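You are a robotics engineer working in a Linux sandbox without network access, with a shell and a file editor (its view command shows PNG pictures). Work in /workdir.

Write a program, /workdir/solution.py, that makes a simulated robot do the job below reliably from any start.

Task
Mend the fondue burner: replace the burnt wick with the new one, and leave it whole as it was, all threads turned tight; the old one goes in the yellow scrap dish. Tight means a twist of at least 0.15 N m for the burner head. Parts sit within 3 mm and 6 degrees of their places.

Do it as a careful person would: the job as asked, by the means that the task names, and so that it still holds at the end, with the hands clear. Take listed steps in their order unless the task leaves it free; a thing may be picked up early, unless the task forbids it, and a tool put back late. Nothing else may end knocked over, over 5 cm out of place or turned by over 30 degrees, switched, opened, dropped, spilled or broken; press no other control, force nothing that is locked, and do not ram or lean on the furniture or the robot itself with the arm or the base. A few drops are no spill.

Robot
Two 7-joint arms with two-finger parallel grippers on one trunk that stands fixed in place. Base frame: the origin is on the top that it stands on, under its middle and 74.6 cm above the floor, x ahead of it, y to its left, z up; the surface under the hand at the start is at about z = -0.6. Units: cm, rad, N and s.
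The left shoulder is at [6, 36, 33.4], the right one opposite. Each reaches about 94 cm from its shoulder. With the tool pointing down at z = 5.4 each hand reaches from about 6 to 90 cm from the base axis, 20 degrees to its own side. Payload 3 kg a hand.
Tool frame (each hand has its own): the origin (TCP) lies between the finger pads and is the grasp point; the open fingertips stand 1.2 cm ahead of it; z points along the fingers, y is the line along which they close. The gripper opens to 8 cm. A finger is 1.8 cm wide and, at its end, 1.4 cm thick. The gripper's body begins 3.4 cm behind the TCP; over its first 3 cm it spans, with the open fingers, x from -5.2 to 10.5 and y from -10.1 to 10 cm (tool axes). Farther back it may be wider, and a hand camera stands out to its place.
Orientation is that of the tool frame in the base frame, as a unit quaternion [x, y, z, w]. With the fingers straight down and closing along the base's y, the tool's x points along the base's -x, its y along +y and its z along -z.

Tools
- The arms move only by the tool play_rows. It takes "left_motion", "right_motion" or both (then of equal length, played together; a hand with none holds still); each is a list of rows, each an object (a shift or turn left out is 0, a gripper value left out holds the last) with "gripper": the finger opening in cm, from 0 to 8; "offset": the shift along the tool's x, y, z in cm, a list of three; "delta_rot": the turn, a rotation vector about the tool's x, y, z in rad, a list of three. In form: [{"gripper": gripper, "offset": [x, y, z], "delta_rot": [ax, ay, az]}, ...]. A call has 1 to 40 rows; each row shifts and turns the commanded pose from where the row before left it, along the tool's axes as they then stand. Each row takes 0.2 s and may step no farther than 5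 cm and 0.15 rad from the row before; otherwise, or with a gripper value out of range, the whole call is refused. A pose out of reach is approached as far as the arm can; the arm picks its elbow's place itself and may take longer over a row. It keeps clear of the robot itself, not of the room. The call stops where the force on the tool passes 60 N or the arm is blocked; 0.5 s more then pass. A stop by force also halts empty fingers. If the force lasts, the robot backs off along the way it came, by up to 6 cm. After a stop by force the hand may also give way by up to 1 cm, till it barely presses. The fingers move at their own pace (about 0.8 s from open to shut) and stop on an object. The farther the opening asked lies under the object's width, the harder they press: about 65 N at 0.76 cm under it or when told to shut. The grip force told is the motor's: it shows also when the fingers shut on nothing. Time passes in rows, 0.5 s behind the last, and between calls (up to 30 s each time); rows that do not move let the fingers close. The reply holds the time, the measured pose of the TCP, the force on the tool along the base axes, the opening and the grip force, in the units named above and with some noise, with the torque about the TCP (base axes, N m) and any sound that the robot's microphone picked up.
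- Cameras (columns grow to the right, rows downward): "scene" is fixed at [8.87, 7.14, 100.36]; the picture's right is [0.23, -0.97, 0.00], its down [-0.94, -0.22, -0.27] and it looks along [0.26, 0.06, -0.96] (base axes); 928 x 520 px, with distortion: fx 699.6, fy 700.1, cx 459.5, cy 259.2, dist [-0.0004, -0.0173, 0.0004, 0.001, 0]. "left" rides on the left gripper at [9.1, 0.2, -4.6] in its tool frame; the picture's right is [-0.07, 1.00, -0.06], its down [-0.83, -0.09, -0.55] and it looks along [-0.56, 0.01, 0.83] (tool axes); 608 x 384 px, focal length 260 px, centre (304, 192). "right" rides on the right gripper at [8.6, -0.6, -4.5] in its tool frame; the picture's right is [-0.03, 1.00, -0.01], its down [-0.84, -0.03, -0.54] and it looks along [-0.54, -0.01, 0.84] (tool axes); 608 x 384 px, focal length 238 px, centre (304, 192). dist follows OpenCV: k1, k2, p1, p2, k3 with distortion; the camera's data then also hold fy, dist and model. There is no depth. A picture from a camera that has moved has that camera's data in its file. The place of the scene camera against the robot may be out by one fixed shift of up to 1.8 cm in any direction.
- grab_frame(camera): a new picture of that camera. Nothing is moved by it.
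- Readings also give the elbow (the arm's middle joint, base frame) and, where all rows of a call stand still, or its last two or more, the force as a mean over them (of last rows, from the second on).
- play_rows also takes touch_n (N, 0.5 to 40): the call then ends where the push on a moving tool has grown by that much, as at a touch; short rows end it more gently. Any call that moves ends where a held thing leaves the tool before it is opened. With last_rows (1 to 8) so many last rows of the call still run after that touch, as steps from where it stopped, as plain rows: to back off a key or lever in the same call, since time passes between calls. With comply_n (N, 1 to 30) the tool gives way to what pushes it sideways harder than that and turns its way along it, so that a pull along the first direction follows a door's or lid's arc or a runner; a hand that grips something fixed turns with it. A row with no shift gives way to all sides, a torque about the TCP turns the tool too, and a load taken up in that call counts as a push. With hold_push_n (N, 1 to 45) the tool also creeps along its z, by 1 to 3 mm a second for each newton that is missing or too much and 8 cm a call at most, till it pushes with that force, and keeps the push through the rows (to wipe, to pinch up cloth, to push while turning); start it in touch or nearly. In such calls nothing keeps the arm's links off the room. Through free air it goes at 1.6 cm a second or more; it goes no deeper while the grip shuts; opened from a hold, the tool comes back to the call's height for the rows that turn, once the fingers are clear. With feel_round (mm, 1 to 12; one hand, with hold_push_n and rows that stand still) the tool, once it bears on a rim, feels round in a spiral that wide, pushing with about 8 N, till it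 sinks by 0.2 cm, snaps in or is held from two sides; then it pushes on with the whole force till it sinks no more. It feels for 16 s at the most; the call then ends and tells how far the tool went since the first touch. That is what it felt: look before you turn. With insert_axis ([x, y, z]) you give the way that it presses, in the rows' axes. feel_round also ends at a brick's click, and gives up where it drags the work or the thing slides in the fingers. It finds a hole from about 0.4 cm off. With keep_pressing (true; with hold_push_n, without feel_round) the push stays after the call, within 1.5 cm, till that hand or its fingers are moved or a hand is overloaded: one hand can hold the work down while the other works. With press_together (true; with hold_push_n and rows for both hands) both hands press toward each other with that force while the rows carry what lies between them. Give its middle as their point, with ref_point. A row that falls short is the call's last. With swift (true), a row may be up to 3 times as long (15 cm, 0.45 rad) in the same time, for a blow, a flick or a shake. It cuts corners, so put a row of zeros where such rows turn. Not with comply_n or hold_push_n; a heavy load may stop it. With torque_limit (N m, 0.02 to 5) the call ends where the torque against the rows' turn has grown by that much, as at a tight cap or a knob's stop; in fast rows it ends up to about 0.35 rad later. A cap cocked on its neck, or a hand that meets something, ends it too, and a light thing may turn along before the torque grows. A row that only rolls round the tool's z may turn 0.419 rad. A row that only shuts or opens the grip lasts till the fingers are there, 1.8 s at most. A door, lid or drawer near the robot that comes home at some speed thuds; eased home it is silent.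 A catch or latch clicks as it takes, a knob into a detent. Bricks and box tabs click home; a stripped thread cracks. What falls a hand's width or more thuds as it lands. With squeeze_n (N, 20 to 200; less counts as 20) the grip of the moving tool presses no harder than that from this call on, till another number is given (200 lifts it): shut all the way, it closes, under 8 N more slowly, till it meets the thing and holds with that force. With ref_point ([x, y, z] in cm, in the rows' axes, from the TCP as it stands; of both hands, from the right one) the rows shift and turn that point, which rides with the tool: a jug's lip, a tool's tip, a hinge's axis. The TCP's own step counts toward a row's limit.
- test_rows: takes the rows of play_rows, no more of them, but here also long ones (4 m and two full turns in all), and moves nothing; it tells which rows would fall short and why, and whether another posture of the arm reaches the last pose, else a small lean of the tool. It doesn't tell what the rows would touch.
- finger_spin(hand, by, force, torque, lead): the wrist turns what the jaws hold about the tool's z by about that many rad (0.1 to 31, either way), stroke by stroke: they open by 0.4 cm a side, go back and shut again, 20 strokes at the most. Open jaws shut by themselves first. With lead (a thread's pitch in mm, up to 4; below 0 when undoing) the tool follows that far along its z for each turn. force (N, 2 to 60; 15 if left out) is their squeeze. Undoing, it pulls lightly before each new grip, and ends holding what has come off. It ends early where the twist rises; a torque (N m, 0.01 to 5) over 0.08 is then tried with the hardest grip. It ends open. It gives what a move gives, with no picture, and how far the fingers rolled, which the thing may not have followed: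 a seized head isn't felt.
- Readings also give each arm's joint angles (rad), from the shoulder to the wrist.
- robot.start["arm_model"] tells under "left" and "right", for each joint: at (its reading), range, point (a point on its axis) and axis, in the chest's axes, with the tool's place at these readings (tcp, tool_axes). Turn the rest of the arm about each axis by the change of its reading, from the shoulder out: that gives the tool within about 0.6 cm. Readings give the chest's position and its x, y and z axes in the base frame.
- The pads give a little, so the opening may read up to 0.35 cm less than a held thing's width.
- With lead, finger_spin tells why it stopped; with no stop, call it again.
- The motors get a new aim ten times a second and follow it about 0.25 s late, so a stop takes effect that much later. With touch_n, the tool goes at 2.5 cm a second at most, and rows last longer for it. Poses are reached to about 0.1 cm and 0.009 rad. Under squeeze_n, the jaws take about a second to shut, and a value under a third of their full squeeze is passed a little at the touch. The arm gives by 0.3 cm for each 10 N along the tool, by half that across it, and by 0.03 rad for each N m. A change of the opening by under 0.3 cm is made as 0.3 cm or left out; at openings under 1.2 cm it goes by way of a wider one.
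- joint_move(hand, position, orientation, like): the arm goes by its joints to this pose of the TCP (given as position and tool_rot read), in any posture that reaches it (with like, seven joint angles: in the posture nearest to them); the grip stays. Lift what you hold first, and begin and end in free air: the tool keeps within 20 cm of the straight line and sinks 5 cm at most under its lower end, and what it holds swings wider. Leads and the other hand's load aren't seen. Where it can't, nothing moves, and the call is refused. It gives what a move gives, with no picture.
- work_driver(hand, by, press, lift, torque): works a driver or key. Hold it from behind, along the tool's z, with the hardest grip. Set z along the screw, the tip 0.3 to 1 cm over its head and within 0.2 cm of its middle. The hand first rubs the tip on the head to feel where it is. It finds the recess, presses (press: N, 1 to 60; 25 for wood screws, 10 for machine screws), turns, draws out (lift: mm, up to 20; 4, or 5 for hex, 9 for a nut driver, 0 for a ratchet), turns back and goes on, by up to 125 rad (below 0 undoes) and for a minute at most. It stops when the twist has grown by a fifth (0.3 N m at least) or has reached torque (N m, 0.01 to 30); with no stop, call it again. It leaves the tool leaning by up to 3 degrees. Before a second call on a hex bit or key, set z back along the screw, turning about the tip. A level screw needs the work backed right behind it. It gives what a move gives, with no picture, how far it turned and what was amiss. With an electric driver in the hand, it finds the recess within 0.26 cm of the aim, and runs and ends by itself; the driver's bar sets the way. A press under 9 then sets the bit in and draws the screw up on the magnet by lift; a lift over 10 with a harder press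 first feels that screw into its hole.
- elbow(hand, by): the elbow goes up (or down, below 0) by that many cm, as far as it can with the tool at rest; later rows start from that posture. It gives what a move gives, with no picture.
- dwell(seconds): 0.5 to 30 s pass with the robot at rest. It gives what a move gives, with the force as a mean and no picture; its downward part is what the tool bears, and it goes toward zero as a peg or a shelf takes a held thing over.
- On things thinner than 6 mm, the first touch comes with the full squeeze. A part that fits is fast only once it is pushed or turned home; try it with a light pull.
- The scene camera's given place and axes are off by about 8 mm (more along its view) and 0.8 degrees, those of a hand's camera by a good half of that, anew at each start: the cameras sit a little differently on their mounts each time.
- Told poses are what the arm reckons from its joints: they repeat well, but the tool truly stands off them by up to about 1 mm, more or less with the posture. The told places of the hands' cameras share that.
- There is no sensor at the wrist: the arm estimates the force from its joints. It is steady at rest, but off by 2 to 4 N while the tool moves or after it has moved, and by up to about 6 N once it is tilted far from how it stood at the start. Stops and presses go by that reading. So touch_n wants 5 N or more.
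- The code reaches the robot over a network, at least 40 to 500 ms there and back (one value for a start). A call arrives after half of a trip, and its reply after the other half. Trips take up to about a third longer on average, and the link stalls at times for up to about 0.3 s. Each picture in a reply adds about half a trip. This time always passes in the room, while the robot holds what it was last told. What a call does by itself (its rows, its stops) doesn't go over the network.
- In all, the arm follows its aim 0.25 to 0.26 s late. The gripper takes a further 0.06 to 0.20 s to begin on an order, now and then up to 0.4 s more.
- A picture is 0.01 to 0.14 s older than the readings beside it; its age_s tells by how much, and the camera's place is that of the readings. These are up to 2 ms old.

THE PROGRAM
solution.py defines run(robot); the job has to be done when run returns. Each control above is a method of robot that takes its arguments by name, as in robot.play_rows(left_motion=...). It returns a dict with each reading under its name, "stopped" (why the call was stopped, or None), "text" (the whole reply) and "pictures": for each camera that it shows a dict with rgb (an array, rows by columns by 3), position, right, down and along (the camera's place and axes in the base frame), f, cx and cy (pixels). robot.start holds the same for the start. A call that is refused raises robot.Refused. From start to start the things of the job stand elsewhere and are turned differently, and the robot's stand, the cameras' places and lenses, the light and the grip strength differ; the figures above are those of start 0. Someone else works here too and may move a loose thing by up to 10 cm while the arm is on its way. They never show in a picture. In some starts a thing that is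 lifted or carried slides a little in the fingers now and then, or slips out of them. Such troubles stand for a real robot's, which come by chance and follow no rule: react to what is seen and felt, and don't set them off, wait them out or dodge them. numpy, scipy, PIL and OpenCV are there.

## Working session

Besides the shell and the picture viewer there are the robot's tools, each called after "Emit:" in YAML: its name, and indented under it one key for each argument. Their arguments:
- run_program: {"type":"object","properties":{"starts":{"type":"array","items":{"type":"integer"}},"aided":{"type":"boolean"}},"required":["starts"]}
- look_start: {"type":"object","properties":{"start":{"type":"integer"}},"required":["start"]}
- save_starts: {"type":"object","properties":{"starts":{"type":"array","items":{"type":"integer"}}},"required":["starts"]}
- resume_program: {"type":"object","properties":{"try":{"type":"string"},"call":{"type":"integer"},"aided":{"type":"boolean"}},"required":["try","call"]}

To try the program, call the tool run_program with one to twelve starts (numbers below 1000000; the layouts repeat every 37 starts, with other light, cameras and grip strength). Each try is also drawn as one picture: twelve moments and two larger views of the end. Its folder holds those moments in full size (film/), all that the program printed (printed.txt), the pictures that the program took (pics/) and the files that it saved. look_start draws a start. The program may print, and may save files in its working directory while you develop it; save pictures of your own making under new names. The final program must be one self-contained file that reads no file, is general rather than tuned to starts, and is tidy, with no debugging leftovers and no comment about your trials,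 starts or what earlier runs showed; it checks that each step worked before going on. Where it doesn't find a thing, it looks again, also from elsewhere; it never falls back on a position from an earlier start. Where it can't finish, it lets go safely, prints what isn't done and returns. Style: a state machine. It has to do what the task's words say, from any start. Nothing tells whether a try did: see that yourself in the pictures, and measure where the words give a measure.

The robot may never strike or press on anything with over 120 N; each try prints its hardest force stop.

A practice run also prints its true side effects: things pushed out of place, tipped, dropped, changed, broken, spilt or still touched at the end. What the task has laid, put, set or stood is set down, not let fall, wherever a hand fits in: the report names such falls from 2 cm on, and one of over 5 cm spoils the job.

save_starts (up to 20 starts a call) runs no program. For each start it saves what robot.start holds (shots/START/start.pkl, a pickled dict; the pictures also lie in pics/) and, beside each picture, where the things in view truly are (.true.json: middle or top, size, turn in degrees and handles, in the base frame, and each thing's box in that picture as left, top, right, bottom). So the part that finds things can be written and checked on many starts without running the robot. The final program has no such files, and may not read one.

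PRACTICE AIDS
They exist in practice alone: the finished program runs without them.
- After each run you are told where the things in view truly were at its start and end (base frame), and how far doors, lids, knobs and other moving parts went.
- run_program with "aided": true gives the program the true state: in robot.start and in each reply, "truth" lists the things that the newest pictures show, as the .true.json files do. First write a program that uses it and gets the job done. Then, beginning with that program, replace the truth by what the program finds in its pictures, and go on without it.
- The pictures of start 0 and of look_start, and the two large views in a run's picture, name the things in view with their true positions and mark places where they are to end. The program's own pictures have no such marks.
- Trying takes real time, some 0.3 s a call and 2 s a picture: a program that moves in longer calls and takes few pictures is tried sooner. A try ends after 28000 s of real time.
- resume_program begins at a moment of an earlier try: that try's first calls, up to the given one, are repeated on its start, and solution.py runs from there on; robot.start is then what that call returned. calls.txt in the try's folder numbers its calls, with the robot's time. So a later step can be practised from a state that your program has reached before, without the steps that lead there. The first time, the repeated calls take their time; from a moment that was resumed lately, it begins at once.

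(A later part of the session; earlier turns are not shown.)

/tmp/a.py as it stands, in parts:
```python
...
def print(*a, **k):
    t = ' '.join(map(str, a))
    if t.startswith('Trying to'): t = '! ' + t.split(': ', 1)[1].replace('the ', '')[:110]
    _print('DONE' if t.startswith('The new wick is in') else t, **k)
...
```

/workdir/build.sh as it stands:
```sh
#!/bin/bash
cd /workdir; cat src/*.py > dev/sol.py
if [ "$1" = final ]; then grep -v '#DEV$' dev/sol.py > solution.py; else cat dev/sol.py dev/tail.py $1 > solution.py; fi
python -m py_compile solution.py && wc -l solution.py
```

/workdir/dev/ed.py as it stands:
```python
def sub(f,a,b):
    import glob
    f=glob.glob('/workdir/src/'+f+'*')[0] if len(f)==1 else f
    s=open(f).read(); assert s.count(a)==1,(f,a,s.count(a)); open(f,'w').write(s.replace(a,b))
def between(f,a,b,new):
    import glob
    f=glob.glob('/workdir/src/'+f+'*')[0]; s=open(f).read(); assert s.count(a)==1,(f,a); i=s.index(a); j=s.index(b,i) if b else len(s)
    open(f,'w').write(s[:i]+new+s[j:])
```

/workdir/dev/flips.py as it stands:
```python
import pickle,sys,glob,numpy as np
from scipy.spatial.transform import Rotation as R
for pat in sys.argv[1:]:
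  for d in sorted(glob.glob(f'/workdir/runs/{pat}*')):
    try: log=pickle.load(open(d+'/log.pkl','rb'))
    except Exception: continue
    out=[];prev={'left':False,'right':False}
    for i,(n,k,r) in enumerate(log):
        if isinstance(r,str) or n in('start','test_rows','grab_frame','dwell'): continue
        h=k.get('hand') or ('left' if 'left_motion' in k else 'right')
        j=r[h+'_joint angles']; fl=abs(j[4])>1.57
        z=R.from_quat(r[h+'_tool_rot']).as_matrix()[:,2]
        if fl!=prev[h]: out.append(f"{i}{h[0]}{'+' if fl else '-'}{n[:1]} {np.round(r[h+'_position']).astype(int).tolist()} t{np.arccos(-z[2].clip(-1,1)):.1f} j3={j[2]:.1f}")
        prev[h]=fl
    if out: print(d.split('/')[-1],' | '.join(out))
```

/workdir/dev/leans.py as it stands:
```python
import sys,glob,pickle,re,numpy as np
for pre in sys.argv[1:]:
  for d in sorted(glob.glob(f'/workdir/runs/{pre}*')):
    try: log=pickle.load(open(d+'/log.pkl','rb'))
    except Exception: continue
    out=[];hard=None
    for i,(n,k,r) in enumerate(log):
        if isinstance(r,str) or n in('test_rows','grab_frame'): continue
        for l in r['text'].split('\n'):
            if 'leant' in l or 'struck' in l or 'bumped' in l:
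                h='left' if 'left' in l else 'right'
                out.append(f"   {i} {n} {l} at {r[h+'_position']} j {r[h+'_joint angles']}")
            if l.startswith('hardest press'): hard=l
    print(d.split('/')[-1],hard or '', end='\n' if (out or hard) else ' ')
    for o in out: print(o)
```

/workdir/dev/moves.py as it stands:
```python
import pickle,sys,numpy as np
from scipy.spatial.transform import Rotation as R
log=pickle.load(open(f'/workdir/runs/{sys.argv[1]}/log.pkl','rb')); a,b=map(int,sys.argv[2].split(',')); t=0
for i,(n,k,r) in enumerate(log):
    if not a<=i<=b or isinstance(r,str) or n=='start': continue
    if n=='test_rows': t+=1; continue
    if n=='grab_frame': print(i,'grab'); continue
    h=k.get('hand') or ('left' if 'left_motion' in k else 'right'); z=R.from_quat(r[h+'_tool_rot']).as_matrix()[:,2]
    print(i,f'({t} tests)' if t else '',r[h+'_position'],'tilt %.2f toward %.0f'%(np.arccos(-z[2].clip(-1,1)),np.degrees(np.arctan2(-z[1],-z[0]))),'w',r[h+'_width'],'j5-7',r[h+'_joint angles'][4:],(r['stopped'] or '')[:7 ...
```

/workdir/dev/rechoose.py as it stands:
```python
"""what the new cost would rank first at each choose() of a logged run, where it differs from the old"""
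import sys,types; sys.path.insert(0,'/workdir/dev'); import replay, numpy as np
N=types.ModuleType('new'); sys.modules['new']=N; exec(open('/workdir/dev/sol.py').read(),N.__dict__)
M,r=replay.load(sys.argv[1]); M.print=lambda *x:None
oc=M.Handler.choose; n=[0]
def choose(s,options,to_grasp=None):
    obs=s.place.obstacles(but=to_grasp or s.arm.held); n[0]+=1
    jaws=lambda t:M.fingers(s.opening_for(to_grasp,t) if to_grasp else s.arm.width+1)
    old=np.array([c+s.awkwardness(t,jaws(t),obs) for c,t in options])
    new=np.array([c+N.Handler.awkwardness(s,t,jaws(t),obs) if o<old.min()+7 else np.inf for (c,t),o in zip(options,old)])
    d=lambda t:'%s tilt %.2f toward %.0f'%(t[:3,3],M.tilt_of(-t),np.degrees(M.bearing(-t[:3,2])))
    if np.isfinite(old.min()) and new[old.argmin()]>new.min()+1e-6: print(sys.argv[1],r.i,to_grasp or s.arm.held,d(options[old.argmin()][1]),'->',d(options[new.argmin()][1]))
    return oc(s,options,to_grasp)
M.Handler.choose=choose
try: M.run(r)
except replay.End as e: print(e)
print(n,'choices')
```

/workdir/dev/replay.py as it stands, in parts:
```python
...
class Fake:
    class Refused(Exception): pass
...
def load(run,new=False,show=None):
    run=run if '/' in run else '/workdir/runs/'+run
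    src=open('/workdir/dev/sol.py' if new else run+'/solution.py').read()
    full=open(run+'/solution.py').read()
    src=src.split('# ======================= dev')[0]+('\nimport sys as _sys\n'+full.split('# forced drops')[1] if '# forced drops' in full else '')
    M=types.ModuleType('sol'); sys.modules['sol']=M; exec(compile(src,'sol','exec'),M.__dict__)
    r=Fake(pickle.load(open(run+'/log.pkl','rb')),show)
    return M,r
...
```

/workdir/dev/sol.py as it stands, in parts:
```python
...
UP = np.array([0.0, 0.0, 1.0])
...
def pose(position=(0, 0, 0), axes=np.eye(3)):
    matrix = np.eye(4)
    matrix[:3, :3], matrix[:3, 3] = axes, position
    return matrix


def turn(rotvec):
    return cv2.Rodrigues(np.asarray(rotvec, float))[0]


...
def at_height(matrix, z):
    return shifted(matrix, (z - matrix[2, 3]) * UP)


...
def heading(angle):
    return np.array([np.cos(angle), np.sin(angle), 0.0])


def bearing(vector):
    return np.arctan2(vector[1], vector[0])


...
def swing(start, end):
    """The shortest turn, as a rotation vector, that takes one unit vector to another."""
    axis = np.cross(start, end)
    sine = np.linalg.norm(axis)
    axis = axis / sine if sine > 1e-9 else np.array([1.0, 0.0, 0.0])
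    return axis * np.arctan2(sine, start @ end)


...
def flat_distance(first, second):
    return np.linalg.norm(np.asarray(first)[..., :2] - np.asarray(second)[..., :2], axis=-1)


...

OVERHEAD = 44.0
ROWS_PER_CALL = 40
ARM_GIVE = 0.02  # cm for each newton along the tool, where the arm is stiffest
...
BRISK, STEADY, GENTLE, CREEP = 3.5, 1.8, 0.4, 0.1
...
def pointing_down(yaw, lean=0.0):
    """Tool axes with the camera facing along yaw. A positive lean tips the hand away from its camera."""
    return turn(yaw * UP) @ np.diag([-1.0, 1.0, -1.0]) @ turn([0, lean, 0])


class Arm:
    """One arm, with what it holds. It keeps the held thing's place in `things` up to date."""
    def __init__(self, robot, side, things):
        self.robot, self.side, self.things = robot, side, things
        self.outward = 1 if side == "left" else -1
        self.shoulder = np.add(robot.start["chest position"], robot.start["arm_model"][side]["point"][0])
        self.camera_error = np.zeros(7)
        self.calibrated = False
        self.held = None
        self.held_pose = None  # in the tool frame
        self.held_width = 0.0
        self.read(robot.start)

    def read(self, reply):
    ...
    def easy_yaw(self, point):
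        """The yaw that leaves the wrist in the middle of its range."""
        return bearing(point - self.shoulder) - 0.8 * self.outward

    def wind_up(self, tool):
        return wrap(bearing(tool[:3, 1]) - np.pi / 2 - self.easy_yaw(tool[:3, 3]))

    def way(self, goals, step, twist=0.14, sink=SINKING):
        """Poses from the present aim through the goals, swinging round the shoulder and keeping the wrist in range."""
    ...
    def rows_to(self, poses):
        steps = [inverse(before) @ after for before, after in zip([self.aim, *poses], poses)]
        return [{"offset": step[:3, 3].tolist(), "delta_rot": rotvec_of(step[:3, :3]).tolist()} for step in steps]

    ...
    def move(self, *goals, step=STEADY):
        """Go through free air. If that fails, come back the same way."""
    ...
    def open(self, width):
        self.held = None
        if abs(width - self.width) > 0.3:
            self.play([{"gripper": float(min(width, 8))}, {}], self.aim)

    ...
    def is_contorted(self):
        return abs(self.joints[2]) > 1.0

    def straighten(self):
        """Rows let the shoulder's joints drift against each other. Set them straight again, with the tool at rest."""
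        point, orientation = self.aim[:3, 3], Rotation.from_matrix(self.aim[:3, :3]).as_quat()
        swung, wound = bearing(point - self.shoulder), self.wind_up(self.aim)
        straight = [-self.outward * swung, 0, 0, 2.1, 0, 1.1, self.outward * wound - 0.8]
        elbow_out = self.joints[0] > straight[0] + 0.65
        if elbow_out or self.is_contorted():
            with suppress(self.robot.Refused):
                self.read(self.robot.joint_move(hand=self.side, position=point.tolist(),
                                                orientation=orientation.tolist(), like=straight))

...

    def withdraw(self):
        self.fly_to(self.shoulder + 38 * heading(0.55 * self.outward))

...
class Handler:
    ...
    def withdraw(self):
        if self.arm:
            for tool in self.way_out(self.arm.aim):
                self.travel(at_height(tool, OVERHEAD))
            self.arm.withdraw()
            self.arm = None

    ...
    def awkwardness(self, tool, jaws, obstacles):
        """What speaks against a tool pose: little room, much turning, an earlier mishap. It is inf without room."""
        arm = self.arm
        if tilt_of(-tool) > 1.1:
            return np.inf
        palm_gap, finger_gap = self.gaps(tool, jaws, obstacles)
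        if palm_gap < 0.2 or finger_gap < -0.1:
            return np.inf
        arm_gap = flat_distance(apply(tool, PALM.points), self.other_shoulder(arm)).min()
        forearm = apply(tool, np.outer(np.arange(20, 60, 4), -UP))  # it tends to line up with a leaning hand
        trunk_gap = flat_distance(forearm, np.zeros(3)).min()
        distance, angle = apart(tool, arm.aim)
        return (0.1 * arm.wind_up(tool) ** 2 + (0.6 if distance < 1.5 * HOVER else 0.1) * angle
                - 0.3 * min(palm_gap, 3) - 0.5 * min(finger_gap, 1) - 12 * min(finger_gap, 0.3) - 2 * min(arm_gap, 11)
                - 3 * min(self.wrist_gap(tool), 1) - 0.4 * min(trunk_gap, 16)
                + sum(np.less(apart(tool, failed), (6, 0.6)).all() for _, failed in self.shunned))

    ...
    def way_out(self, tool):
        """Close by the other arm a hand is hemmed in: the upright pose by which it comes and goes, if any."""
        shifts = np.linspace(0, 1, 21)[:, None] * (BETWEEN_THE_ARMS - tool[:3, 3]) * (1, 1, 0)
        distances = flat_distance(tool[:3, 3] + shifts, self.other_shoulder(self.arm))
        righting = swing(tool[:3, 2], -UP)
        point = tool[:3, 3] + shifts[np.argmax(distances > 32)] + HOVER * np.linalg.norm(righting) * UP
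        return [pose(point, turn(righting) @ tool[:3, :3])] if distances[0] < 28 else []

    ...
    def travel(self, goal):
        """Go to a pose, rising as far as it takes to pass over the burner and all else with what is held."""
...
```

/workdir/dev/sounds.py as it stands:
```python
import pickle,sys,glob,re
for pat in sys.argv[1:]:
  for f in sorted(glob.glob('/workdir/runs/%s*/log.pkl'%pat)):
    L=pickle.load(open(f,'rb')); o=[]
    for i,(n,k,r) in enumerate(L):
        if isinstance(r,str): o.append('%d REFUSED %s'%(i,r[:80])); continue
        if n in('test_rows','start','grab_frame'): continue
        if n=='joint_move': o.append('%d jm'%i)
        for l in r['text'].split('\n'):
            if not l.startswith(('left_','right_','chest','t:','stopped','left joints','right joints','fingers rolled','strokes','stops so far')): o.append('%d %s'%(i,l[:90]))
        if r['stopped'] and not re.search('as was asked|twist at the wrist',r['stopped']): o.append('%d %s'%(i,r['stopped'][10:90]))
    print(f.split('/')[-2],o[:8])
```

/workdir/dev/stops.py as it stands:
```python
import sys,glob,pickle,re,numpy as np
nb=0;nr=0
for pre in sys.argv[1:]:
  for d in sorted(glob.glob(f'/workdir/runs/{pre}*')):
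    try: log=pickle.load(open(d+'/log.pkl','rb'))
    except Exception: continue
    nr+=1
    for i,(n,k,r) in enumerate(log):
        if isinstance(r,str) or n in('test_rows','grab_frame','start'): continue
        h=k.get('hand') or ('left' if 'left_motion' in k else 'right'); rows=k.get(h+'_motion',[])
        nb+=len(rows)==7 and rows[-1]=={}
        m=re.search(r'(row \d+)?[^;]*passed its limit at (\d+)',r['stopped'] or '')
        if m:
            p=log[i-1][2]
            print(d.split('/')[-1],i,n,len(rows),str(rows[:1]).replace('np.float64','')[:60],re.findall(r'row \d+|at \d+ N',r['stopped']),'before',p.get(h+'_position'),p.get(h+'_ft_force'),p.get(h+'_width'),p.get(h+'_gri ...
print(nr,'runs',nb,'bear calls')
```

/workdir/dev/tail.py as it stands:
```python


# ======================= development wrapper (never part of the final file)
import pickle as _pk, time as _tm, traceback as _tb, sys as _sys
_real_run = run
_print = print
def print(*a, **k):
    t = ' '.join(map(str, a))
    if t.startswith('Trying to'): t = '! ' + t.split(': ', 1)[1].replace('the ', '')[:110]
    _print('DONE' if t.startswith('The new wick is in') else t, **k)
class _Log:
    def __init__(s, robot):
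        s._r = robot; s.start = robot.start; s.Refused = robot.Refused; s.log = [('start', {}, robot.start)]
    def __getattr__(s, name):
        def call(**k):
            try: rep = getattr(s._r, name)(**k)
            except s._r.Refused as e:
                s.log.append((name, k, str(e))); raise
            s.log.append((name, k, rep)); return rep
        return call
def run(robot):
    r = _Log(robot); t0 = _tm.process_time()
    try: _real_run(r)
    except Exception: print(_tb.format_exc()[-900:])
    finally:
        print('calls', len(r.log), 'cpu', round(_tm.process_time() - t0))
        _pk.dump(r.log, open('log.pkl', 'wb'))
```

```bash
cd /workdir && cp -r src dev/src_v10a && cat > dev/x3.py <<'E'


def run(robot):
    np.set_printoptions(precision=2, suppress=True)
    st = robot.start
    if 'arm_model' not in st: print('no model'); st['arm_model'] = {'right': {'point': [[6, -36, 0]]}}
    else: print(np.array(st['arm_model']['right']['point']), st['arm_model']['right']['tcp'])
    arm = Arm(robot, 'right', {})
    print(arm.pose[:3, 3], arm.joints)
    def test(label, *goals):
        rows = arm.rows_to(arm.way(goals, step=15, twist=0.6, sink=15))
        print(label, len(rows), robot.test_rows(right_motion=rows)['text'][:260].replace('\n', ' '))
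    p = arm.aim[:3, 3]
    out = lambda r: arm.shoulder + r * heading(bearing(p - arm.shoulder))
    test('up', at_height(arm.aim, 44))
    test('up20', at_height(arm.aim, 20))
    for r in (45, 52):
        test(f'out{r}', at_height(arm.aim, 18), at_height(pose(out(r), arm.aim[:3, :3]), 44))
        test(f'out{r} upright', at_height(arm.aim, 18), at_height(pose(out(r), turn(swing(arm.aim[:3, 2], -UP)) @ arm.aim[:3, :3]), 44))
    test('upright', at_height(arm.aim, 18), at_height(pose(p, turn(swing(arm.aim[:3, 2], -UP)) @ arm.aim[:3, :3]), 44))
    try: arm.move(at_height(arm.aim, 19))
    except Mishap as e: print(e)
    print(arm.pose[:3, 3], arm.joints)
    tool = at_height(pose(p, pointing_down(arm.easy_yaw(p))), 44)
    like = [bearing(p - arm.shoulder), 0, 0, 2.1, 0, 1.1, -0.8]
    try:
        rep = robot.joint_move(hand='right', position=tool[:3, 3].tolist(), orientation=Rotation.from_matrix(tool[:3, :3]).as_quat().tolist(), like=like)
        arm.read(rep); print(arm.pose[:3, 3], arm.joints, rep['text'][-300:])
    except robot.Refused as e: print('refused', e)
E
./build.sh dev/x3.py
```

```text
1934 solution.py
```

Emit:
resume_program:
  try: "079_start572"
  call: 311

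```text
start 572: the program ran to its end; ended at 592 s after 9 calls; force stops 0; side effects: none; picture: runs/080_start572/film.png
truly, at the start (base frame, cm): new wick middle [13.3, 24.5, 1.6], turned -157.0 degrees; snuffer middle [31.0, 9.1, 7.6], turned -82.0 degrees; pot support middle [32.2, 9.3, 10.0], turned -82.0 degrees; burner head middle [31.0, 9.1, 5.1], turned -82.0 degrees; yellow scrap dish top [29.2, 27.0, 1.1], turned -172.0 degrees; fondue burner leaflet middle [57.9, 17.5, 12.8], turned -79.0 degrees; scrap dish middle [29.2, 27.0, 1.7], turned 8.0 degrees; burner stand middle [31.0, 9.1, 5.6], turned -82.0 degrees; green work board middle [31.0, 9.1, 0.1], turned -82.0 degrees
truly, at the end (base frame, cm): new wick middle [22.1, -0.2, 2.2], turned 165.0 degrees; snuffer middle [26.9, -4.5, 2.1], turned -90.0 degrees; pot support middle [35.9, -13.4, 1.3], turned -30.0 degrees; burner head middle [36.4, -1.1, 2.6], turned -131.0 degrees; burnt wick middle [29.3, 27.2, 2.5], turned -71.0 degrees; yellow scrap dish top [29.2, 27.1, 1.1], turned -172.0 degrees; burner stand middle [31.1, 9.2, 5.6], turned -82.0 degrees
[[  6.   -36.     0.  ]
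 [  6.   -36.     0.  ]
 [ 11.17 -32.42  30.97]
 [ 17.41 -27.27  29.33]
 [ 47.29  -2.59  22.93]
 [ 47.29  -2.59  22.93]
 [ 54.05   3.05  12.24]] [54.04, 3.05, 2.24]
[21.67 -2.41  7.08] [-0.56  0.85  1.15  2.73 -2.57  0.42  1.47]
up 3 every row is in reach
up20 1 every row is in reach
out45 3 right hand would fall short: row 2, 3 (row 2: joint 3, 7 at its end (1 is at the shoulder); short by 3.4 cm and 0.0 rad; another posture of the arm reaches the last pose)
out45 upright 3 right hand would fall short: row 2, 3 (row 2: joint 3, 7 at its end (1 is at the shoulder); short by 8.9 cm and 0.209 rad; another posture of the arm reaches the last pose)
out52 3 every row is in reach
out52 upright 3 right hand would fall short: row 2, 3 (row 2: joint 3, 7 at its end (1 is at the shoulder); short by 9.7 cm and 0.209 rad; another posture of the arm reaches the last pose)
upright 3 right hand would fall short: row 2, 3 (row 2: joint 3, 7 at its end (1 is at the shoulder); short by 8.5 cm and 0.209 rad; another posture of the arm reaches the last pose)
[21.7  -2.42 18.95] [-1.14  0.42  1.86  2.8  -2.12  0.01  1.37]
[21.67 -2.43 44.  ] [ 1.11 -0.6   0.02  2.37  0.01  1.37 -0.81] [0.2, 0.3, 0.2]
right_wrist_torque: [-0.02, 0.1, -0.12]
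right_width: 4.42
right_grip_force: 0.0
right_joint angles: [1.108, -0.599, 0.021, 2.368, 0.01, 1.374, -0.808]
right_elbow: [0.9, -45.81, 64.11]
chest position: [-0.0, -0.0, 33.41]
chest axes: [[1.0, 0.0, 0.0], [0.0, 1.0, 0.0], [0.0, 0.0, 1.0]]
```

```bash
cd /workdir && python - <<'E'
import sys; sys.path.insert(0,'dev')
from ed import *
between('e','    def straighten(self):','    def withdraw(self):','''    def plain_posture(self, tool):
        swung = bearing(tool[:3, 3] - self.shoulder)
        return [-self.outward * swung, 0, 0, 2.1, 0, 1.1, self.outward * self.wind_up(tool) - 0.8]

    def go_by_joints(self, tool):
        orientation = Rotation.from_matrix(tool[:3, :3]).as_quat()
        self.read(self.robot.joint_move(hand=self.side, position=tool[:3, 3].tolist(),
                                        orientation=orientation.tolist(), like=self.plain_posture(tool)))

    def straighten(self):
        """Rows let the shoulder's joints drift against each other. Set them straight again, with the tool at rest."""
        elbow_out = self.joints[0] > self.plain_posture(self.aim)[0] + 0.65
        if elbow_out or self.is_contorted():
            with suppress(self.robot.Refused):
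                self.go_by_joints(self.aim)

    def overhead(self, tool):
        stretched_by = max(flat_distance(tool[:3, 3], self.shoulder) - 70, 0)
        return at_height(tool, OVERHEAD - 1.5 * stretched_by)

    def high_over(self, point, lean=0.0):
        return self.overhead(pose(point, pointing_down(self.easy_yaw(point), lean)))

    def rise(self):
        """Go up, above all that stands on the table. An arm that folds up on the way goes on by its joints."""
        try:
            self.move(self.overhead(self.aim), step=BRISK)
        except Mishap:
            self.move(at_height(self.aim, max(self.aim[2, 3], ROOM_TO_SWING)))
            self.go_by_joints(self.high_over(self.aim[:3, 3]))
        self.straighten()

    def fly_to(self, point, lean=0.0):
        self.rise()
        self.move(self.high_over(point, lean), step=BRISK)
        self.straighten()

''')
sub('e','OVERHEAD = 44.0\n','OVERHEAD, ROOM_TO_SWING = 44.0, 18.0  # heights of the TCP\n')
sub('f','''            for tool in self.way_out(self.arm.aim):
                self.travel(at_height(tool, OVERHEAD))
''','''            for tool in self.way_out(self.arm.aim):
                with suppress(Mishap):  # then the hand tries its way straight up
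                    self.travel(at_height(tool, OVERHEAD))
''')
E
cat > dev/hybrid.py <<'E'


# replays the log up to a call, then goes on live
_HY_RUN, _HY_AT = '079_start572', 311
_wrapped = run
def run(robot):
    log = _pk.load(open(f'/workdir/runs/{_HY_RUN}/log.pkl', 'rb'))
    class Hy:
        start = log[0][2]; Refused = robot.Refused; i = 0
        def __getattr__(s, name):
            def call(**k):
                s.i += 1
                if s.i > _HY_AT: return getattr(robot, name)(**k)
                n, kk, rep = log[s.i]; assert n == name, (s.i, n, name)
                if isinstance(rep, str): raise robot.Refused(rep)
                return rep
            return call
    _wrapped(Hy())
E
./build.sh dev/hybrid.py; head -30 dev/restore.py; head -20 dev/snap.py
```

```text
1943 solution.py

def restored(robot):
    job = Job(robot); h = job.hands; p = h.place
    for n, (m, s) in ST['things'].items(): p.things[n] = Body(KINDS[n].shape, np.array(m), s)
    p.board, p.board_half, p.leaflet_gap, p.mounted = np.array(ST['board']), np.array(ST['half']), ST['gap'], ST['mounted']
    for a, e, c in zip(h.arms, ST['err'], ST['cal']):
        a.camera_error, a.calibrated = np.array(e), c
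        if a.side == ST['side']: h.arm = a
    job.stand_yaw = ST['yaw']
    return job
"""state of the workplace and the views at given calls of a try, for the newest code"""
import sys; sys.path.insert(0,'/workdir/dev')
from replay import *
def snaps(run,upto):
    f='/tmp/snap_%s_%d.pkl'%(run,upto)
    if os.path.exists(f): return pickle.load(open(f,'rb'))
    M,r=load(run); M.print=lambda *x:0; out={}; ol=M.Handler.look
    def look(s):
        v=ol(s); p=s.place
        out[r.i]=dict(things={n:(b.pose,b.scale) for n,b in p.things.items()},mounted=list(p.mounted),board=p.board,half=p.board_half,gap=p.leaflet_gap,
            pic=r.log[r.i][2]['pictures'][s.arm.side],ce=s.arm.camera_error,w=s.arm.width,tool=s.arm.pose,truth=dict(r.truth))
        if r.i>=upto: raise End()
        return v
    M.Handler.look=look
    try: M.run(r)
    except End: pass
    pickle.dump(out,open(f,'wb')); return out
def rebuild(M,d):
    p=M.Workplace(); p.things.update({n:M.Body(M.KINDS[n].shape,*v) for n,v in d['things'].items()})
    p.mounted,p.board,p.board_half,p.leaflet_gap=list(d['mounted']),d['board'],d['half'],d['gap']
```

Emit:
resume_program:
  try: "079_start572"
  call: 311

```text
start 572: the program ran to its end; ended at 996 s after 201 calls; force stops 0; side effects: none; picture: runs/081_start572/film.png
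truly, at the start (base frame, cm): new wick middle [13.3, 24.5, 1.6], turned -157.0 degrees; snuffer middle [31.0, 9.1, 7.6], turned -82.0 degrees; pot support middle [32.2, 9.3, 10.0], turned -82.0 degrees; burner head middle [31.0, 9.1, 5.1], turned -82.0 degrees; yellow scrap dish top [29.2, 27.0, 1.1], turned -172.0 degrees; fondue burner leaflet middle [57.9, 17.5, 12.8], turned -79.0 degrees; scrap dish middle [29.2, 27.0, 1.7], turned 8.0 degrees; burner stand middle [31.0, 9.1, 5.6], turned -82.0 degrees; green work board middle [31.0, 9.1, 0.1], turned -82.0 degrees
truly, at the end (base frame, cm): snuffer middle [31.2, 9.1, 7.6], turned -44.0 degrees; pot support middle [32.3, 9.3, 10.0], turned -84.0 degrees; burner head middle [31.1, 9.2, 5.1], turned 119.0 degrees; burnt wick middle [29.3, 27.2, 2.5], turned -71.0 degrees; yellow scrap dish top [29.2, 27.1, 1.1], turned -172.0 degrees
! pot support slipped out of fingers.
loosen 52 54 37 14 5 8
tight 39 -0.03 25 19 11 47 60 73
turned -0.03
DONE
calls 513 cpu 79
```

```bash
cd /workdir && python - <<'E'
import sys; sys.path.insert(0,'dev')
from ed import *
sub('f','''        trunk_gap = flat_distance(forearm, np.zeros(3)).min()
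''','''        trunk_gap, stretch = flat_distance(forearm, np.zeros(3)).min(), flat_distance(forearm[0], arm.shoulder)
''')
sub('f',''' - 0.4 * min(trunk_gap, 16)
''',''' - 0.4 * min(trunk_gap, 16) - 0.3 * min(stretch, 32)
''')
E
./build.sh; python dev/moves.py 081_start572 311,324; nproc; for r in 079_start572 079_start535 079_start440 079_start209; do timeout 500 python dev/rechoose.py $r > /tmp/rc_$r.txt 2>&1 & done; wait; cat /tmp/rc_079*.txt
```

```text
1925 solution.py
311  [21.68, -2.42, 7.06] tilt 0.60 toward -101 w 4.42 j5-7 [-2.566, 0.424, 1.466]  
312  [21.8, -2.51, 44.11] tilt 0.61 toward -101 w 4.42 j5-7 [-0.649, 0.871, 0.211]  
313  [21.68, -2.44, 44.03] tilt 0.61 toward -101 w 4.42 j5-7 [0.368, 0.761, -0.531]  
314  [38.44, -55.81, 44.07] tilt 0.00 toward -19 w 4.42 j5-7 [-0.279, 1.415, -0.529]  
315  [38.56, -55.84, 44.08] tilt 0.00 toward -19 w 4.42 j5-7 [-0.279, 1.415, -0.531]  
316  [31.05, 9.23, 43.84] tilt 0.01 toward 80 w 4.42 j5-7 [0.024, 1.335, -0.819]  
318 (1 tests) [22.01, -0.16, 17.51] tilt 0.00 toward 50 w 4.42 j5-7 [0.093, 0.583, -0.665]  
319 grab
321 (1 tests) [22.01, -0.16, 17.52] tilt 0.00 toward 50 w 4.81 j5-7 [0.094, 0.583, -0.665]  
322  [21.99, -0.15, 7.68] tilt 0.00 toward 35 w 4.81 j5-7 [-0.15, 0.264, 0.038]  
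323 grab
2
[69] choices
[67] choices
[66] choices
079_start572 301 new wick [22.15 -0.09  3.85] tilt 0.60 toward -100 -> [22.58 -3.06  3.85] tilt 0.60 toward -60
079_start572 305 new wick [22.14 -0.16  3.83] tilt 0.60 toward -100 -> [22.17 -0.16  3.83] tilt 0.60 toward -80
[37] choices
```

```bash
cd /workdir && sed -i "s/'079_start572', 311/'079_start572', 313/" dev/hybrid.py && ./build.sh dev/hybrid.py && sed -i 's/ - 0.3 \* min(stretch, 32)//' solution.py && grep -c "min(stretch" solution.py
```

```text
1943 solution.py
0
```

Emit:
resume_program:
  try: "079_start572"
  call: 313

```text
start 572: the program ran to its end; ended at 1036 s after 206 calls; force stops 0; side effects: none; picture: runs/082_start572/film.png
truly, at the start (base frame, cm): new wick middle [13.3, 24.5, 1.6], turned -157.0 degrees; snuffer middle [31.0, 9.1, 7.6], turned -82.0 degrees; pot support middle [32.2, 9.3, 10.0], turned -82.0 degrees; burner head middle [31.0, 9.1, 5.1], turned -82.0 degrees; yellow scrap dish top [29.2, 27.0, 1.1], turned -172.0 degrees; fondue burner leaflet middle [57.9, 17.5, 12.8], turned -79.0 degrees; scrap dish middle [29.2, 27.0, 1.7], turned 8.0 degrees; burner stand middle [31.0, 9.1, 5.6], turned -82.0 degrees; green work board middle [31.0, 9.1, 0.1], turned -82.0 degrees
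truly, at the end (base frame, cm): snuffer middle [31.1, 9.3, 7.6], turned -83.0 degrees; pot support middle [32.3, 9.4, 10.0], turned -83.0 degrees; burner head middle [31.1, 9.2, 5.1], turned 122.0 degrees; burnt wick middle [29.3, 27.2, 2.5], turned -71.0 degrees; yellow scrap dish top [29.2, 27.1, 1.1], turned -172.0 degrees
! pot support slipped out of fingers.
loosen 52 54 37 14 5 8
tight 36 -0.05 25 23 18 28 51 71
turned -0.02
DONE
calls 520 cpu 87
```

```bash
cd /workdir && python - <<'E'
import pickle,glob,numpy as np
d=sorted(glob.glob('runs/08*_start572'))[-1]; print(d)
log=pickle.load(open(d+'/log.pkl','rb'))
for i in range(311,320):
    n,k,r=log[i]
    if 'right_position' in r: print(i,n,r['right_position'],r['right_joint angles'],(r['stopped'] or '')[:80])
E
```

```text
runs/082_start572
311 play_rows [21.68, -2.42, 7.06] [-0.559, 0.846, 1.15, 2.733, -2.566, 0.424, 1.466] 
312 play_rows [21.65, -2.38, 21.11] [-1.489, 0.36, 2.183, 2.876, -1.724, -0.093, 1.004] stopped in row 5 (right hand): the arm was blocked (arm near the robot's body); 
313 play_rows [21.63, -2.43, 7.06] [-0.586, 0.888, 1.152, 2.744, -2.546, 0.452, 1.401] 
314 play_rows [21.61, -2.48, 17.97] [-1.038, 0.508, 1.735, 2.82, -2.105, 0.103, 1.288] 
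315 joint_move [21.62, -2.44, 44.02] [1.108, -0.6, 0.021, 2.368, 0.014, 1.374, -0.815] 
316 play_rows [38.21, -55.89, 43.99] [0.225, -0.724, -0.586, 2.334, -0.375, 1.445, -0.435] 
317 joint_move [38.34, -55.86, 43.98] [-0.552, -0.572, 0.0, 2.349, 0.002, 1.361, -0.801] 
318 play_rows [38.33, -55.86, 44.0] [-0.55, -0.574, 0.0, 2.349, 0.0, 1.361, -0.801] 
319 play_rows [31.09, 9.19, 44.27] [0.202, -0.213, 0.785, 1.95, 0.157, 1.344, -0.922] 
```

```bash
cd /workdir && cp -r src dev/src_v10 && ./build.sh final && cp solution.py dev/final_v10.py && awk 'length>120' solution.py; ./build.sh
```

```text
1894 solution.py
1925 solution.py
```

Emit:
run_program:
  starts: [609,646,683,720,514,551,380,210,211,212,213,214]

```text
start 609: the program ran to its end; ended at 940 s after 583 calls; force stops 0; side effects: none; picture: runs/083_start609/film.png
truly, at the start (base frame, cm): new wick middle [13.3, 24.6, 1.6], turned -154.0 degrees; snuffer middle [31.0, 9.1, 7.6], turned -82.0 degrees; pot support middle [32.2, 9.3, 10.0], turned -82.0 degrees; burner head middle [31.0, 9.1, 5.1], turned -82.0 degrees; yellow scrap dish top [29.2, 27.0, 1.1], turned -172.0 degrees; fondue burner leaflet middle [57.9, 17.5, 12.8], turned -79.0 degrees; scrap dish middle [29.2, 27.0, 1.7], turned 8.0 degrees
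truly, at the end (base frame, cm): snuffer middle [31.1, 9.1, 7.6], turned -25.0 degrees; pot support middle [32.2, 9.1, 10.0], turned -85.0 degrees; burner head middle [31.1, 9.1, 5.1], turned -125.0 degrees; burnt wick middle [29.4, 27.0, 2.5], turned -91.0 degrees; yellow scrap dish top [29.2, 27.0, 1.1], turned -172.0 degrees
loosen 27 20 21 19 25
! right hand did not get to where it was sent: stopped in row 12 (right hand): arm was blocked (arm near robot's
tight 42 -0.14 -3 15 24 39 49 63
turned -0.06
DONE
calls 584 cpu 96

start 646: the program ran to its end; ended at 819 s after 483 calls; force stops 0; side effects: none; picture: runs/083_start646/film.png
truly, at the start (base frame, cm): new wick middle [13.1, 24.3, 1.5], turned -159.0 degrees; snuffer middle [31.0, 9.1, 7.6], turned -82.0 degrees; pot support middle [32.2, 9.3, 10.0], turned -82.0 degrees; burner head middle [31.0, 9.1, 5.1], turned -82.0 degrees; yellow scrap dish top [29.2, 27.0, 1.1], turned -172.0 degrees; fondue burner leaflet middle [57.9, 17.5, 12.8], turned -79.0 degrees; burner stand middle [31.0, 9.1, 5.6], turned -82.0 degrees; green work board middle [31.0, 9.1, 0.1], turned -82.0 degrees; scrap dish middle [29.2, 27.0, 1.7], turned 8.0 degrees
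truly, at the end (base frame, cm): snuffer middle [31.1, 9.1, 7.6], turned -112.0 degrees; pot support middle [32.3, 9.2, 10.0], turned -83.0 degrees; burner head middle [31.1, 9.1, 5.1], turned 117.0 degrees; burnt wick middle [29.4, 27.1, 2.5], turned -70.0 degrees; yellow scrap dish top [29.2, 27.1, 1.1], turned -172.0 degrees
loosen 32 25 -0 -4 -13
tight 27 -0.06 53 54 50 52 51 67
turned -0.01
DONE
calls 484 cpu 79

start 683: the program ran to its end; ended at 1013 s after 553 calls; force stops 0; side effects: none; picture: runs/083_start683/film.png
truly, at the start (base frame, cm): new wick middle [13.4, 24.5, 1.6], turned -152.0 degrees; snuffer middle [31.0, 9.1, 7.6], turned -82.0 degrees; pot support middle [32.2, 9.3, 10.0], turned -82.0 degrees; burner head middle [31.0, 9.1, 5.1], turned -82.0 degrees; yellow scrap dish top [29.2, 27.0, 1.1], turned -172.0 degrees; fondue burner leaflet middle [57.9, 17.5, 12.8], turned -79.0 degrees; scrap dish middle [29.2, 27.0, 1.7], turned 8.0 degrees; burner stand middle [31.0, 9.1, 5.6], turned -82.0 degrees; green work board middle [31.0, 9.1, 0.1], turned -82.0 degrees
truly, at the end (base frame, cm): snuffer middle [31.2, 9.5, 7.6], turned 177.0 degrees; pot support middle [32.3, 9.7, 10.0], turned -84.0 degrees; burner head middle [31.2, 9.6, 5.1], turned -175.0 degrees; burnt wick middle [29.4, 27.0, 2.5], turned -69.0 degrees; yellow scrap dish top [29.2, 27.1, 1.1], turned -172.0 degrees
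loosen 30 26 10 0 12
! burner head slipped out of fingers.
! fingers did not get hold of new wick.
tight 28 -0.07 10 13 14 20 46 96
turned -0.04
DONE
calls 554 cpu 105

start 720: the program ran to its end; ended at 990 s after 535 calls; force stops 0; side effects: none; picture: runs/083_start720/film.png
truly, at the start (base frame, cm): new wick middle [12.9, 24.4, 1.5], turned -160.0 degrees; snuffer middle [31.0, 9.1, 7.6], turned -82.0 degrees; pot support middle [32.2, 9.3, 10.0], turned -82.0 degrees; burner head middle [31.0, 9.1, 5.1], turned -82.0 degrees; yellow scrap dish top [29.2, 27.0, 1.1], turned -172.0 degrees; fondue burner leaflet middle [57.9, 17.5, 12.8], turned -79.0 degrees; scrap dish middle [29.2, 27.0, 1.7], turned 8.0 degrees; burner stand middle [31.0, 9.1, 5.6], turned -82.0 degrees; green work board middle [31.0, 9.1, 0.1], turned -82.0 degrees
truly, at the end (base frame, cm): snuffer middle [31.2, 9.3, 7.6], turned -43.0 degrees; pot support middle [32.2, 9.4, 10.0], turned -82.0 degrees; burner head middle [31.1, 9.2, 5.1], turned 139.0 degrees; burnt wick middle [29.2, 27.0, 2.5], turned -90.0 degrees; yellow scrap dish top [29.2, 27.1, 1.1], turned -172.0 degrees
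loosen 29 34 12 -4 6
tight 18 -0.09 2 2 2 29 43 77
turned -0.01
DONE
calls 536 cpu 105

start 514: the program ran to its end; ended at 1072 s after 578 calls; force stops 0; side effects: none; picture: runs/083_start514/film.png
truly, at the start (base frame, cm): new wick middle [13.0, 23.3, 0.5], turned -143.0 degrees; snuffer middle [24.6, 4.6, 6.9], turned -103.0 degrees; pot support middle [25.6, 4.4, 9.2], turned -103.0 degrees; burner head middle [24.6, 4.6, 4.5], turned -103.0 degrees; yellow scrap dish top [31.2, 27.7, 0.7], turned -99.0 degrees; fondue burner leaflet middle [53.1, 7.1, 12.4], turned -98.0 degrees; scrap dish middle [31.2, 27.7, 1.3], turned 81.0 degrees; burner stand middle [24.6, 4.6, 4.9], turned -103.0 degrees; green work board middle [24.6, 4.6, -0.3], turned -103.0 degrees
truly, at the end (base frame, cm): snuffer middle [24.8, 4.3, 6.9], turned -117.0 degrees; pot support middle [25.9, 4.1, 9.2], turned -105.0 degrees; burner head middle [24.8, 4.4, 4.5], turned 78.0 degrees; burnt wick middle [31.2, 27.6, 2.1], turned -20.0 degrees; yellow scrap dish top [31.2, 27.6, 0.7], turned -99.0 degrees
loosen 51 66 72 102 62 35 15 3
loosen 45 14 18 11 22
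! burnt wick slipped out of fingers.
! burnt wick is no longer where it was.
tight 37 0.0 25 19 22 33 34 72
turned -0.03
DONE
calls 579 cpu 120

start 551: the program ran to its end; ended at 951 s after 524 calls; force stops 0; side effects: none; picture: runs/083_start551/film.png
truly, at the start (base frame, cm): new wick middle [13.4, 23.3, 0.5], turned -142.0 degrees; snuffer middle [24.6, 4.6, 6.9], turned -103.0 degrees; pot support middle [25.6, 4.4, 9.2], turned -103.0 degrees; burner head middle [24.6, 4.6, 4.5], turned -103.0 degrees; yellow scrap dish top [31.2, 27.7, 0.7], turned -99.0 degrees; fondue burner leaflet middle [53.1, 7.1, 12.4], turned -98.0 degrees; burner stand middle [24.6, 4.6, 4.9], turned -103.0 degrees; scrap dish middle [31.2, 27.7, 1.3], turned 81.0 degrees; green work board middle [24.6, 4.6, -0.3], turned -103.0 degrees
truly, at the end (base frame, cm): snuffer middle [24.6, 4.6, 6.9], turned -103.0 degrees; pot support middle [25.7, 4.4, 9.2], turned -103.0 degrees; burner head middle [24.6, 4.7, 4.5], turned 42.0 degrees; burnt wick middle [31.4, 27.6, 2.1], turned -90.0 degrees; yellow scrap dish top [31.2, 27.7, 0.7], turned -99.0 degrees
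loosen 32 21 15 13 26
loosen 49 -1 -9 -5 3
tight 33 0.03 51 52 53 56 58 62
turned -0.0
DONE
calls 525 cpu 109

start 380: the program ran to its end; ended at 1195 s after 590 calls; force stops 0; side effects: none; picture: runs/083_start380/film.png
truly, at the start (base frame, cm): new wick middle [16.6, 25.3, 2.5], turned 141.0 degrees; snuffer middle [23.1, 5.6, 7.8], turned -98.0 degrees; pot support middle [24.2, 5.5, 10.0], turned -98.0 degrees; burner head middle [23.1, 5.6, 5.4], turned -98.0 degrees; yellow scrap dish top [30.1, 29.1, 1.5], turned -96.0 degrees; fondue burner leaflet middle [52.9, 15.6, 13.2], turned -101.0 degrees; scrap dish middle [30.1, 29.1, 2.1], turned 84.0 degrees
truly, at the end (base frame, cm): snuffer middle [23.1, 5.7, 7.8], turned 32.0 degrees; pot support middle [24.2, 5.6, 10.0], turned -98.0 degrees; burner head middle [23.0, 5.7, 5.4], turned 92.0 degrees; burnt wick middle [30.2, 29.2, 2.9], turned -90.0 degrees; yellow scrap dish top [30.1, 29.2, 1.5], turned -96.0 degrees
loosen 33 13 12 3 7
loosen 50 2 11 13 11
! burner head does not come free.
tight 52 -0.13 50 50 51 43 49 56
turned -0.0
DONE
calls 591 cpu 107

start 210: the program ran to its end; ended at 957 s after 475 calls; force stops 0; side effects: none; picture: runs/083_start210/film.png
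truly, at the start (base frame, cm): new wick middle [24.4, 24.2, 1.8], turned -151.0 degrees; snuffer middle [34.9, 7.7, 7.4], turned -83.0 degrees; pot support middle [36.0, 7.9, 9.8], turned -83.0 degrees; burner head middle [34.9, 7.7, 4.8], turned -83.0 degrees; yellow scrap dish top [35.3, 29.7, 0.7], turned -86.0 degrees; fondue burner leaflet middle [61.6, 23.3, 12.4], turned -83.0 degrees; scrap dish middle [35.3, 29.7, 1.4], turned 94.0 degrees; burner stand middle [34.9, 7.7, 5.3], turned -83.0 degrees; green work board middle [34.9, 7.7, -0.3], turned -83.0 degrees
truly, at the end (base frame, cm): snuffer middle [34.9, 7.8, 7.4], turned -84.0 degrees; pot support middle [36.0, 7.8, 9.8], turned -83.0 degrees; burner head middle [34.9, 7.8, 4.8], turned 80.0 degrees; burnt wick middle [35.6, 29.6, 2.2], turned -70.0 degrees; yellow scrap dish top [35.3, 29.7, 0.7], turned -86.0 degrees
loosen 48 47 32 21 19
tight 49 -0.12 42 45 51 57 58 68
turned -0.02
DONE
calls 476 cpu 80

start 211: the program ran to its end; ended at 952 s after 506 calls; force stops 0; side effects: none; picture: runs/083_start211/film.png
truly, at the start (base frame, cm): new wick middle [63.2, -23.4, 1.6], turned 96.0 degrees; snuffer middle [36.5, -20.7, 6.8], turned 146.0 degrees; pot support middle [35.9, -21.7, 9.1], turned 146.0 degrees; burner head middle [36.5, -20.7, 4.5], turned 146.0 degrees; yellow scrap dish top [54.7, -32.7, 0.6], turned 31.0 degrees; fondue burner leaflet middle [42.2, -57.4, 12.3], turned 145.0 degrees; burner stand middle [36.5, -20.7, 4.9], turned 146.0 degrees; green work board middle [36.5, -20.7, -0.4], turned 146.0 degrees; scrap dish middle [54.7, -32.7, 1.2], turned -149.0 degrees
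truly, at the end (base frame, cm): snuffer middle [37.4, -21.5, 6.8], turned -177.0 degrees; pot support middle [36.7, -22.3, 9.1], turned 132.0 degrees; burner head middle [37.4, -21.5, 4.5], turned -151.0 degrees; burnt wick middle [54.6, -33.1, 2.0], turned 111.0 degrees; yellow scrap dish top [54.7, -32.7, 0.6], turned 31.0 degrees; fondue burner leaflet middle [42.2, -57.4, 12.3], turned 145.0 degrees
loosen 28 18 30 28 12
tight 42 0.01 30 33 39 32 33 44
! pot support is no longer where it was.
turned -0.24
DONE
calls 507 cpu 95

start 212: the program ran to its end; ended at 1055 s after 515 calls; force stops 0; side effects: none; picture: runs/083_start212/film.png
truly, at the start (base frame, cm): new wick middle [27.6, 23.2, 1.9], turned 130.0 degrees; snuffer middle [32.8, -0.9, 7.2], turned -104.0 degrees; pot support middle [33.9, -1.2, 9.5], turned -104.0 degrees; burner head middle [32.8, -0.9, 4.8], turned -104.0 degrees; yellow scrap dish top [42.3, 19.8, 0.8], turned -99.0 degrees; fondue burner leaflet middle [60.9, 1.7, 12.5], turned -103.0 degrees; scrap dish middle [42.3, 19.8, 1.5], turned 81.0 degrees; burner stand middle [32.8, -0.9, 5.2], turned -104.0 degrees; green work board middle [32.8, -0.9, -0.1], turned -104.0 degrees
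truly, at the end (base frame, cm): snuffer middle [32.8, -1.0, 7.2], turned -74.0 degrees; pot support middle [33.9, -1.3, 9.5], turned -104.0 degrees; burner head middle [32.7, -1.0, 4.8], turned -22.0 degrees; burnt wick middle [42.4, 19.6, 2.3], turned -30.0 degrees; yellow scrap dish top [42.4, 19.7, 0.8], turned -99.0 degrees
! pot support slipped out of fingers.
loosen 31 23 9 12 -1
tight 36 -0.18 35 40 44 44 57 66
! pot support slipped out of fingers.
turned -0.02
DONE
calls 516 cpu 106

start 213: the program ran to its end; ended at 940 s after 506 calls; force stops 0; side effects: none; picture: runs/083_start213/film.png
truly, at the start (base frame, cm): new wick middle [22.6, 26.9, 2.0], turned -15.0 degrees; snuffer middle [34.8, 7.7, 7.5], turned -82.0 degrees; pot support middle [35.9, 7.8, 9.8], turned -82.0 degrees; burner head middle [34.8, 7.7, 5.0], turned -82.0 degrees; yellow scrap dish top [34.3, 30.7, 0.9], turned -77.0 degrees; fondue burner leaflet middle [61.0, 22.7, 12.6], turned -85.0 degrees; scrap dish middle [34.3, 30.7, 1.6], turned 103.0 degrees; burner stand middle [34.8, 7.7, 5.4], turned -82.0 degrees; green work board middle [34.8, 7.7, 0.0], turned -82.0 degrees
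truly, at the end (base frame, cm): snuffer middle [34.8, 7.6, 7.5], turned -45.0 degrees; pot support middle [35.9, 7.7, 9.8], turned -85.0 degrees; burner head middle [34.8, 7.5, 5.0], turned 130.0 degrees; burnt wick middle [34.2, 30.6, 2.4], turned -70.0 degrees; yellow scrap dish top [34.3, 30.7, 0.9], turned -77.0 degrees
! pot support slipped out of fingers.
loosen 29 17 5 0 5
loosen 47 9 13 10 6
! burner head slipped out of fingers.
tight 29 0.0 3 -1 1 31 60 85
turned -0.06
DONE
calls 507 cpu 93

start 214: the program ran to its end; ended at 1036 s after 498 calls; force stops 0; side effects: none; picture: runs/083_start214/film.png
truly, at the start (base frame, cm): new wick middle [26.2, 19.7, 2.1], turned -54.0 degrees; snuffer middle [31.7, 2.1, 7.6], turned -104.0 degrees; pot support middle [32.8, 1.8, 10.0], turned -104.0 degrees; burner head middle [31.7, 2.1, 5.1], turned -104.0 degrees; yellow scrap dish top [38.7, 25.9, 1.0], turned -99.0 degrees; fondue burner leaflet middle [61.0, 7.1, 12.7], turned -101.0 degrees; scrap dish middle [38.7, 25.9, 1.6], turned 81.0 degrees
truly, at the end (base frame, cm): snuffer middle [31.6, 2.1, 7.6], turned -54.0 degrees; pot support middle [32.7, 1.8, 10.0], turned -104.0 degrees; burner head middle [31.6, 2.1, 5.1], turned 47.0 degrees; burnt wick middle [38.7, 25.9, 2.5], turned -90.0 degrees; yellow scrap dish top [38.7, 25.9, 1.0], turned -99.0 degrees
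loosen 48 33 56 70 47 19 22 29
tight 35 -0.08 52 53 57 58 61 62
turned 0.0
DONE
calls 499 cpu 96
```

```bash
cd /workdir; python dev/leans.py 083; echo; python dev/stops.py 083 | tail; python dev/sounds.py 083 | cut -c1-220 | tail -20; python dev/flips.py 083; python - <<'E'
import pickle
log=pickle.load(open('/workdir/runs/083_start609/log.pkl','rb'))
for i,(n,k,r) in enumerate(log):
    if isinstance(r,dict) and r.get('stopped') and 'blocked' in r['stopped']: print(i,r['stopped'][:100])
E
```

```text
083_start210  083_start211  083_start212  083_start213  083_start214  083_start380  083_start514  083_start551  083_start609  083_start646  083_start683  083_start720  
12 runs 460 bear calls
083_start210 []
083_start211 ['2 jm', '4 jm', '47 jm']
083_start212 ['67  row 11 (left hand): the held thing left the tool; the commanded pose is now the', '426 jm', '474  row 5 (left hand): the held thing left the tool; the commanded pose is now the ']
083_start213 ['5 jm', '52  row 18 (right hand): the held thing left the tool; the commanded pose is now th', '58 jm', '259  row 4 (right hand): the held thing left the tool; the commanded pose is now the']
083_start214 ['250 jm', '424 jm']
083_start380 ['542 jm', '575 jm', '577 jm']
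083_start514 ['38 jm', '259 jm', '287  row 13 (right hand): the held thing left the tool; the commanded pose is now th']
083_start551 ['38 jm']
083_start609 ['1 head pan, tilt: [0.182, 1.152]', '2 head pan, tilt: [0.182, 1.152]', '3 head pan, tilt: [0.182, 1.152]', '4 head pan, tilt: [0.182, 1.152]', '7 head pan, tilt: [0.182, 1.152]', '8 head pan, tilt: [0.182,
083_start646 ['325 jm', '328 jm']
083_start683 ['190  row 4 (right hand): the held thing left the tool; the commanded pose is now the', '344 jm', '346 jm', '479 jm']
083_start720 ['59 jm', '352 jm']
083_start609 313r+p [12, 22, 6] t0.6 j3=0.7 | 341r-p [23, -3, 12] t0.3 j3=1.3 | 342r+p [23, -4, 7] t0.6 j3=0.8 | 378r-p [22, -2, 18] t0.0 j3=0.8
083_start646 281r+p [12, 22, 6] t0.7 j3=0.8 | 297r-p [30, -4, 18] t0.0 j3=1.8
083_start683 315r+p [12, 22, 6] t0.6 j3=0.6 | 331r-p [30, -4, 18] t0.0 j3=1.8
341 stopped in row 12 (right hand): the arm was blocked (arm near the robot's body); the commanded pose 
```

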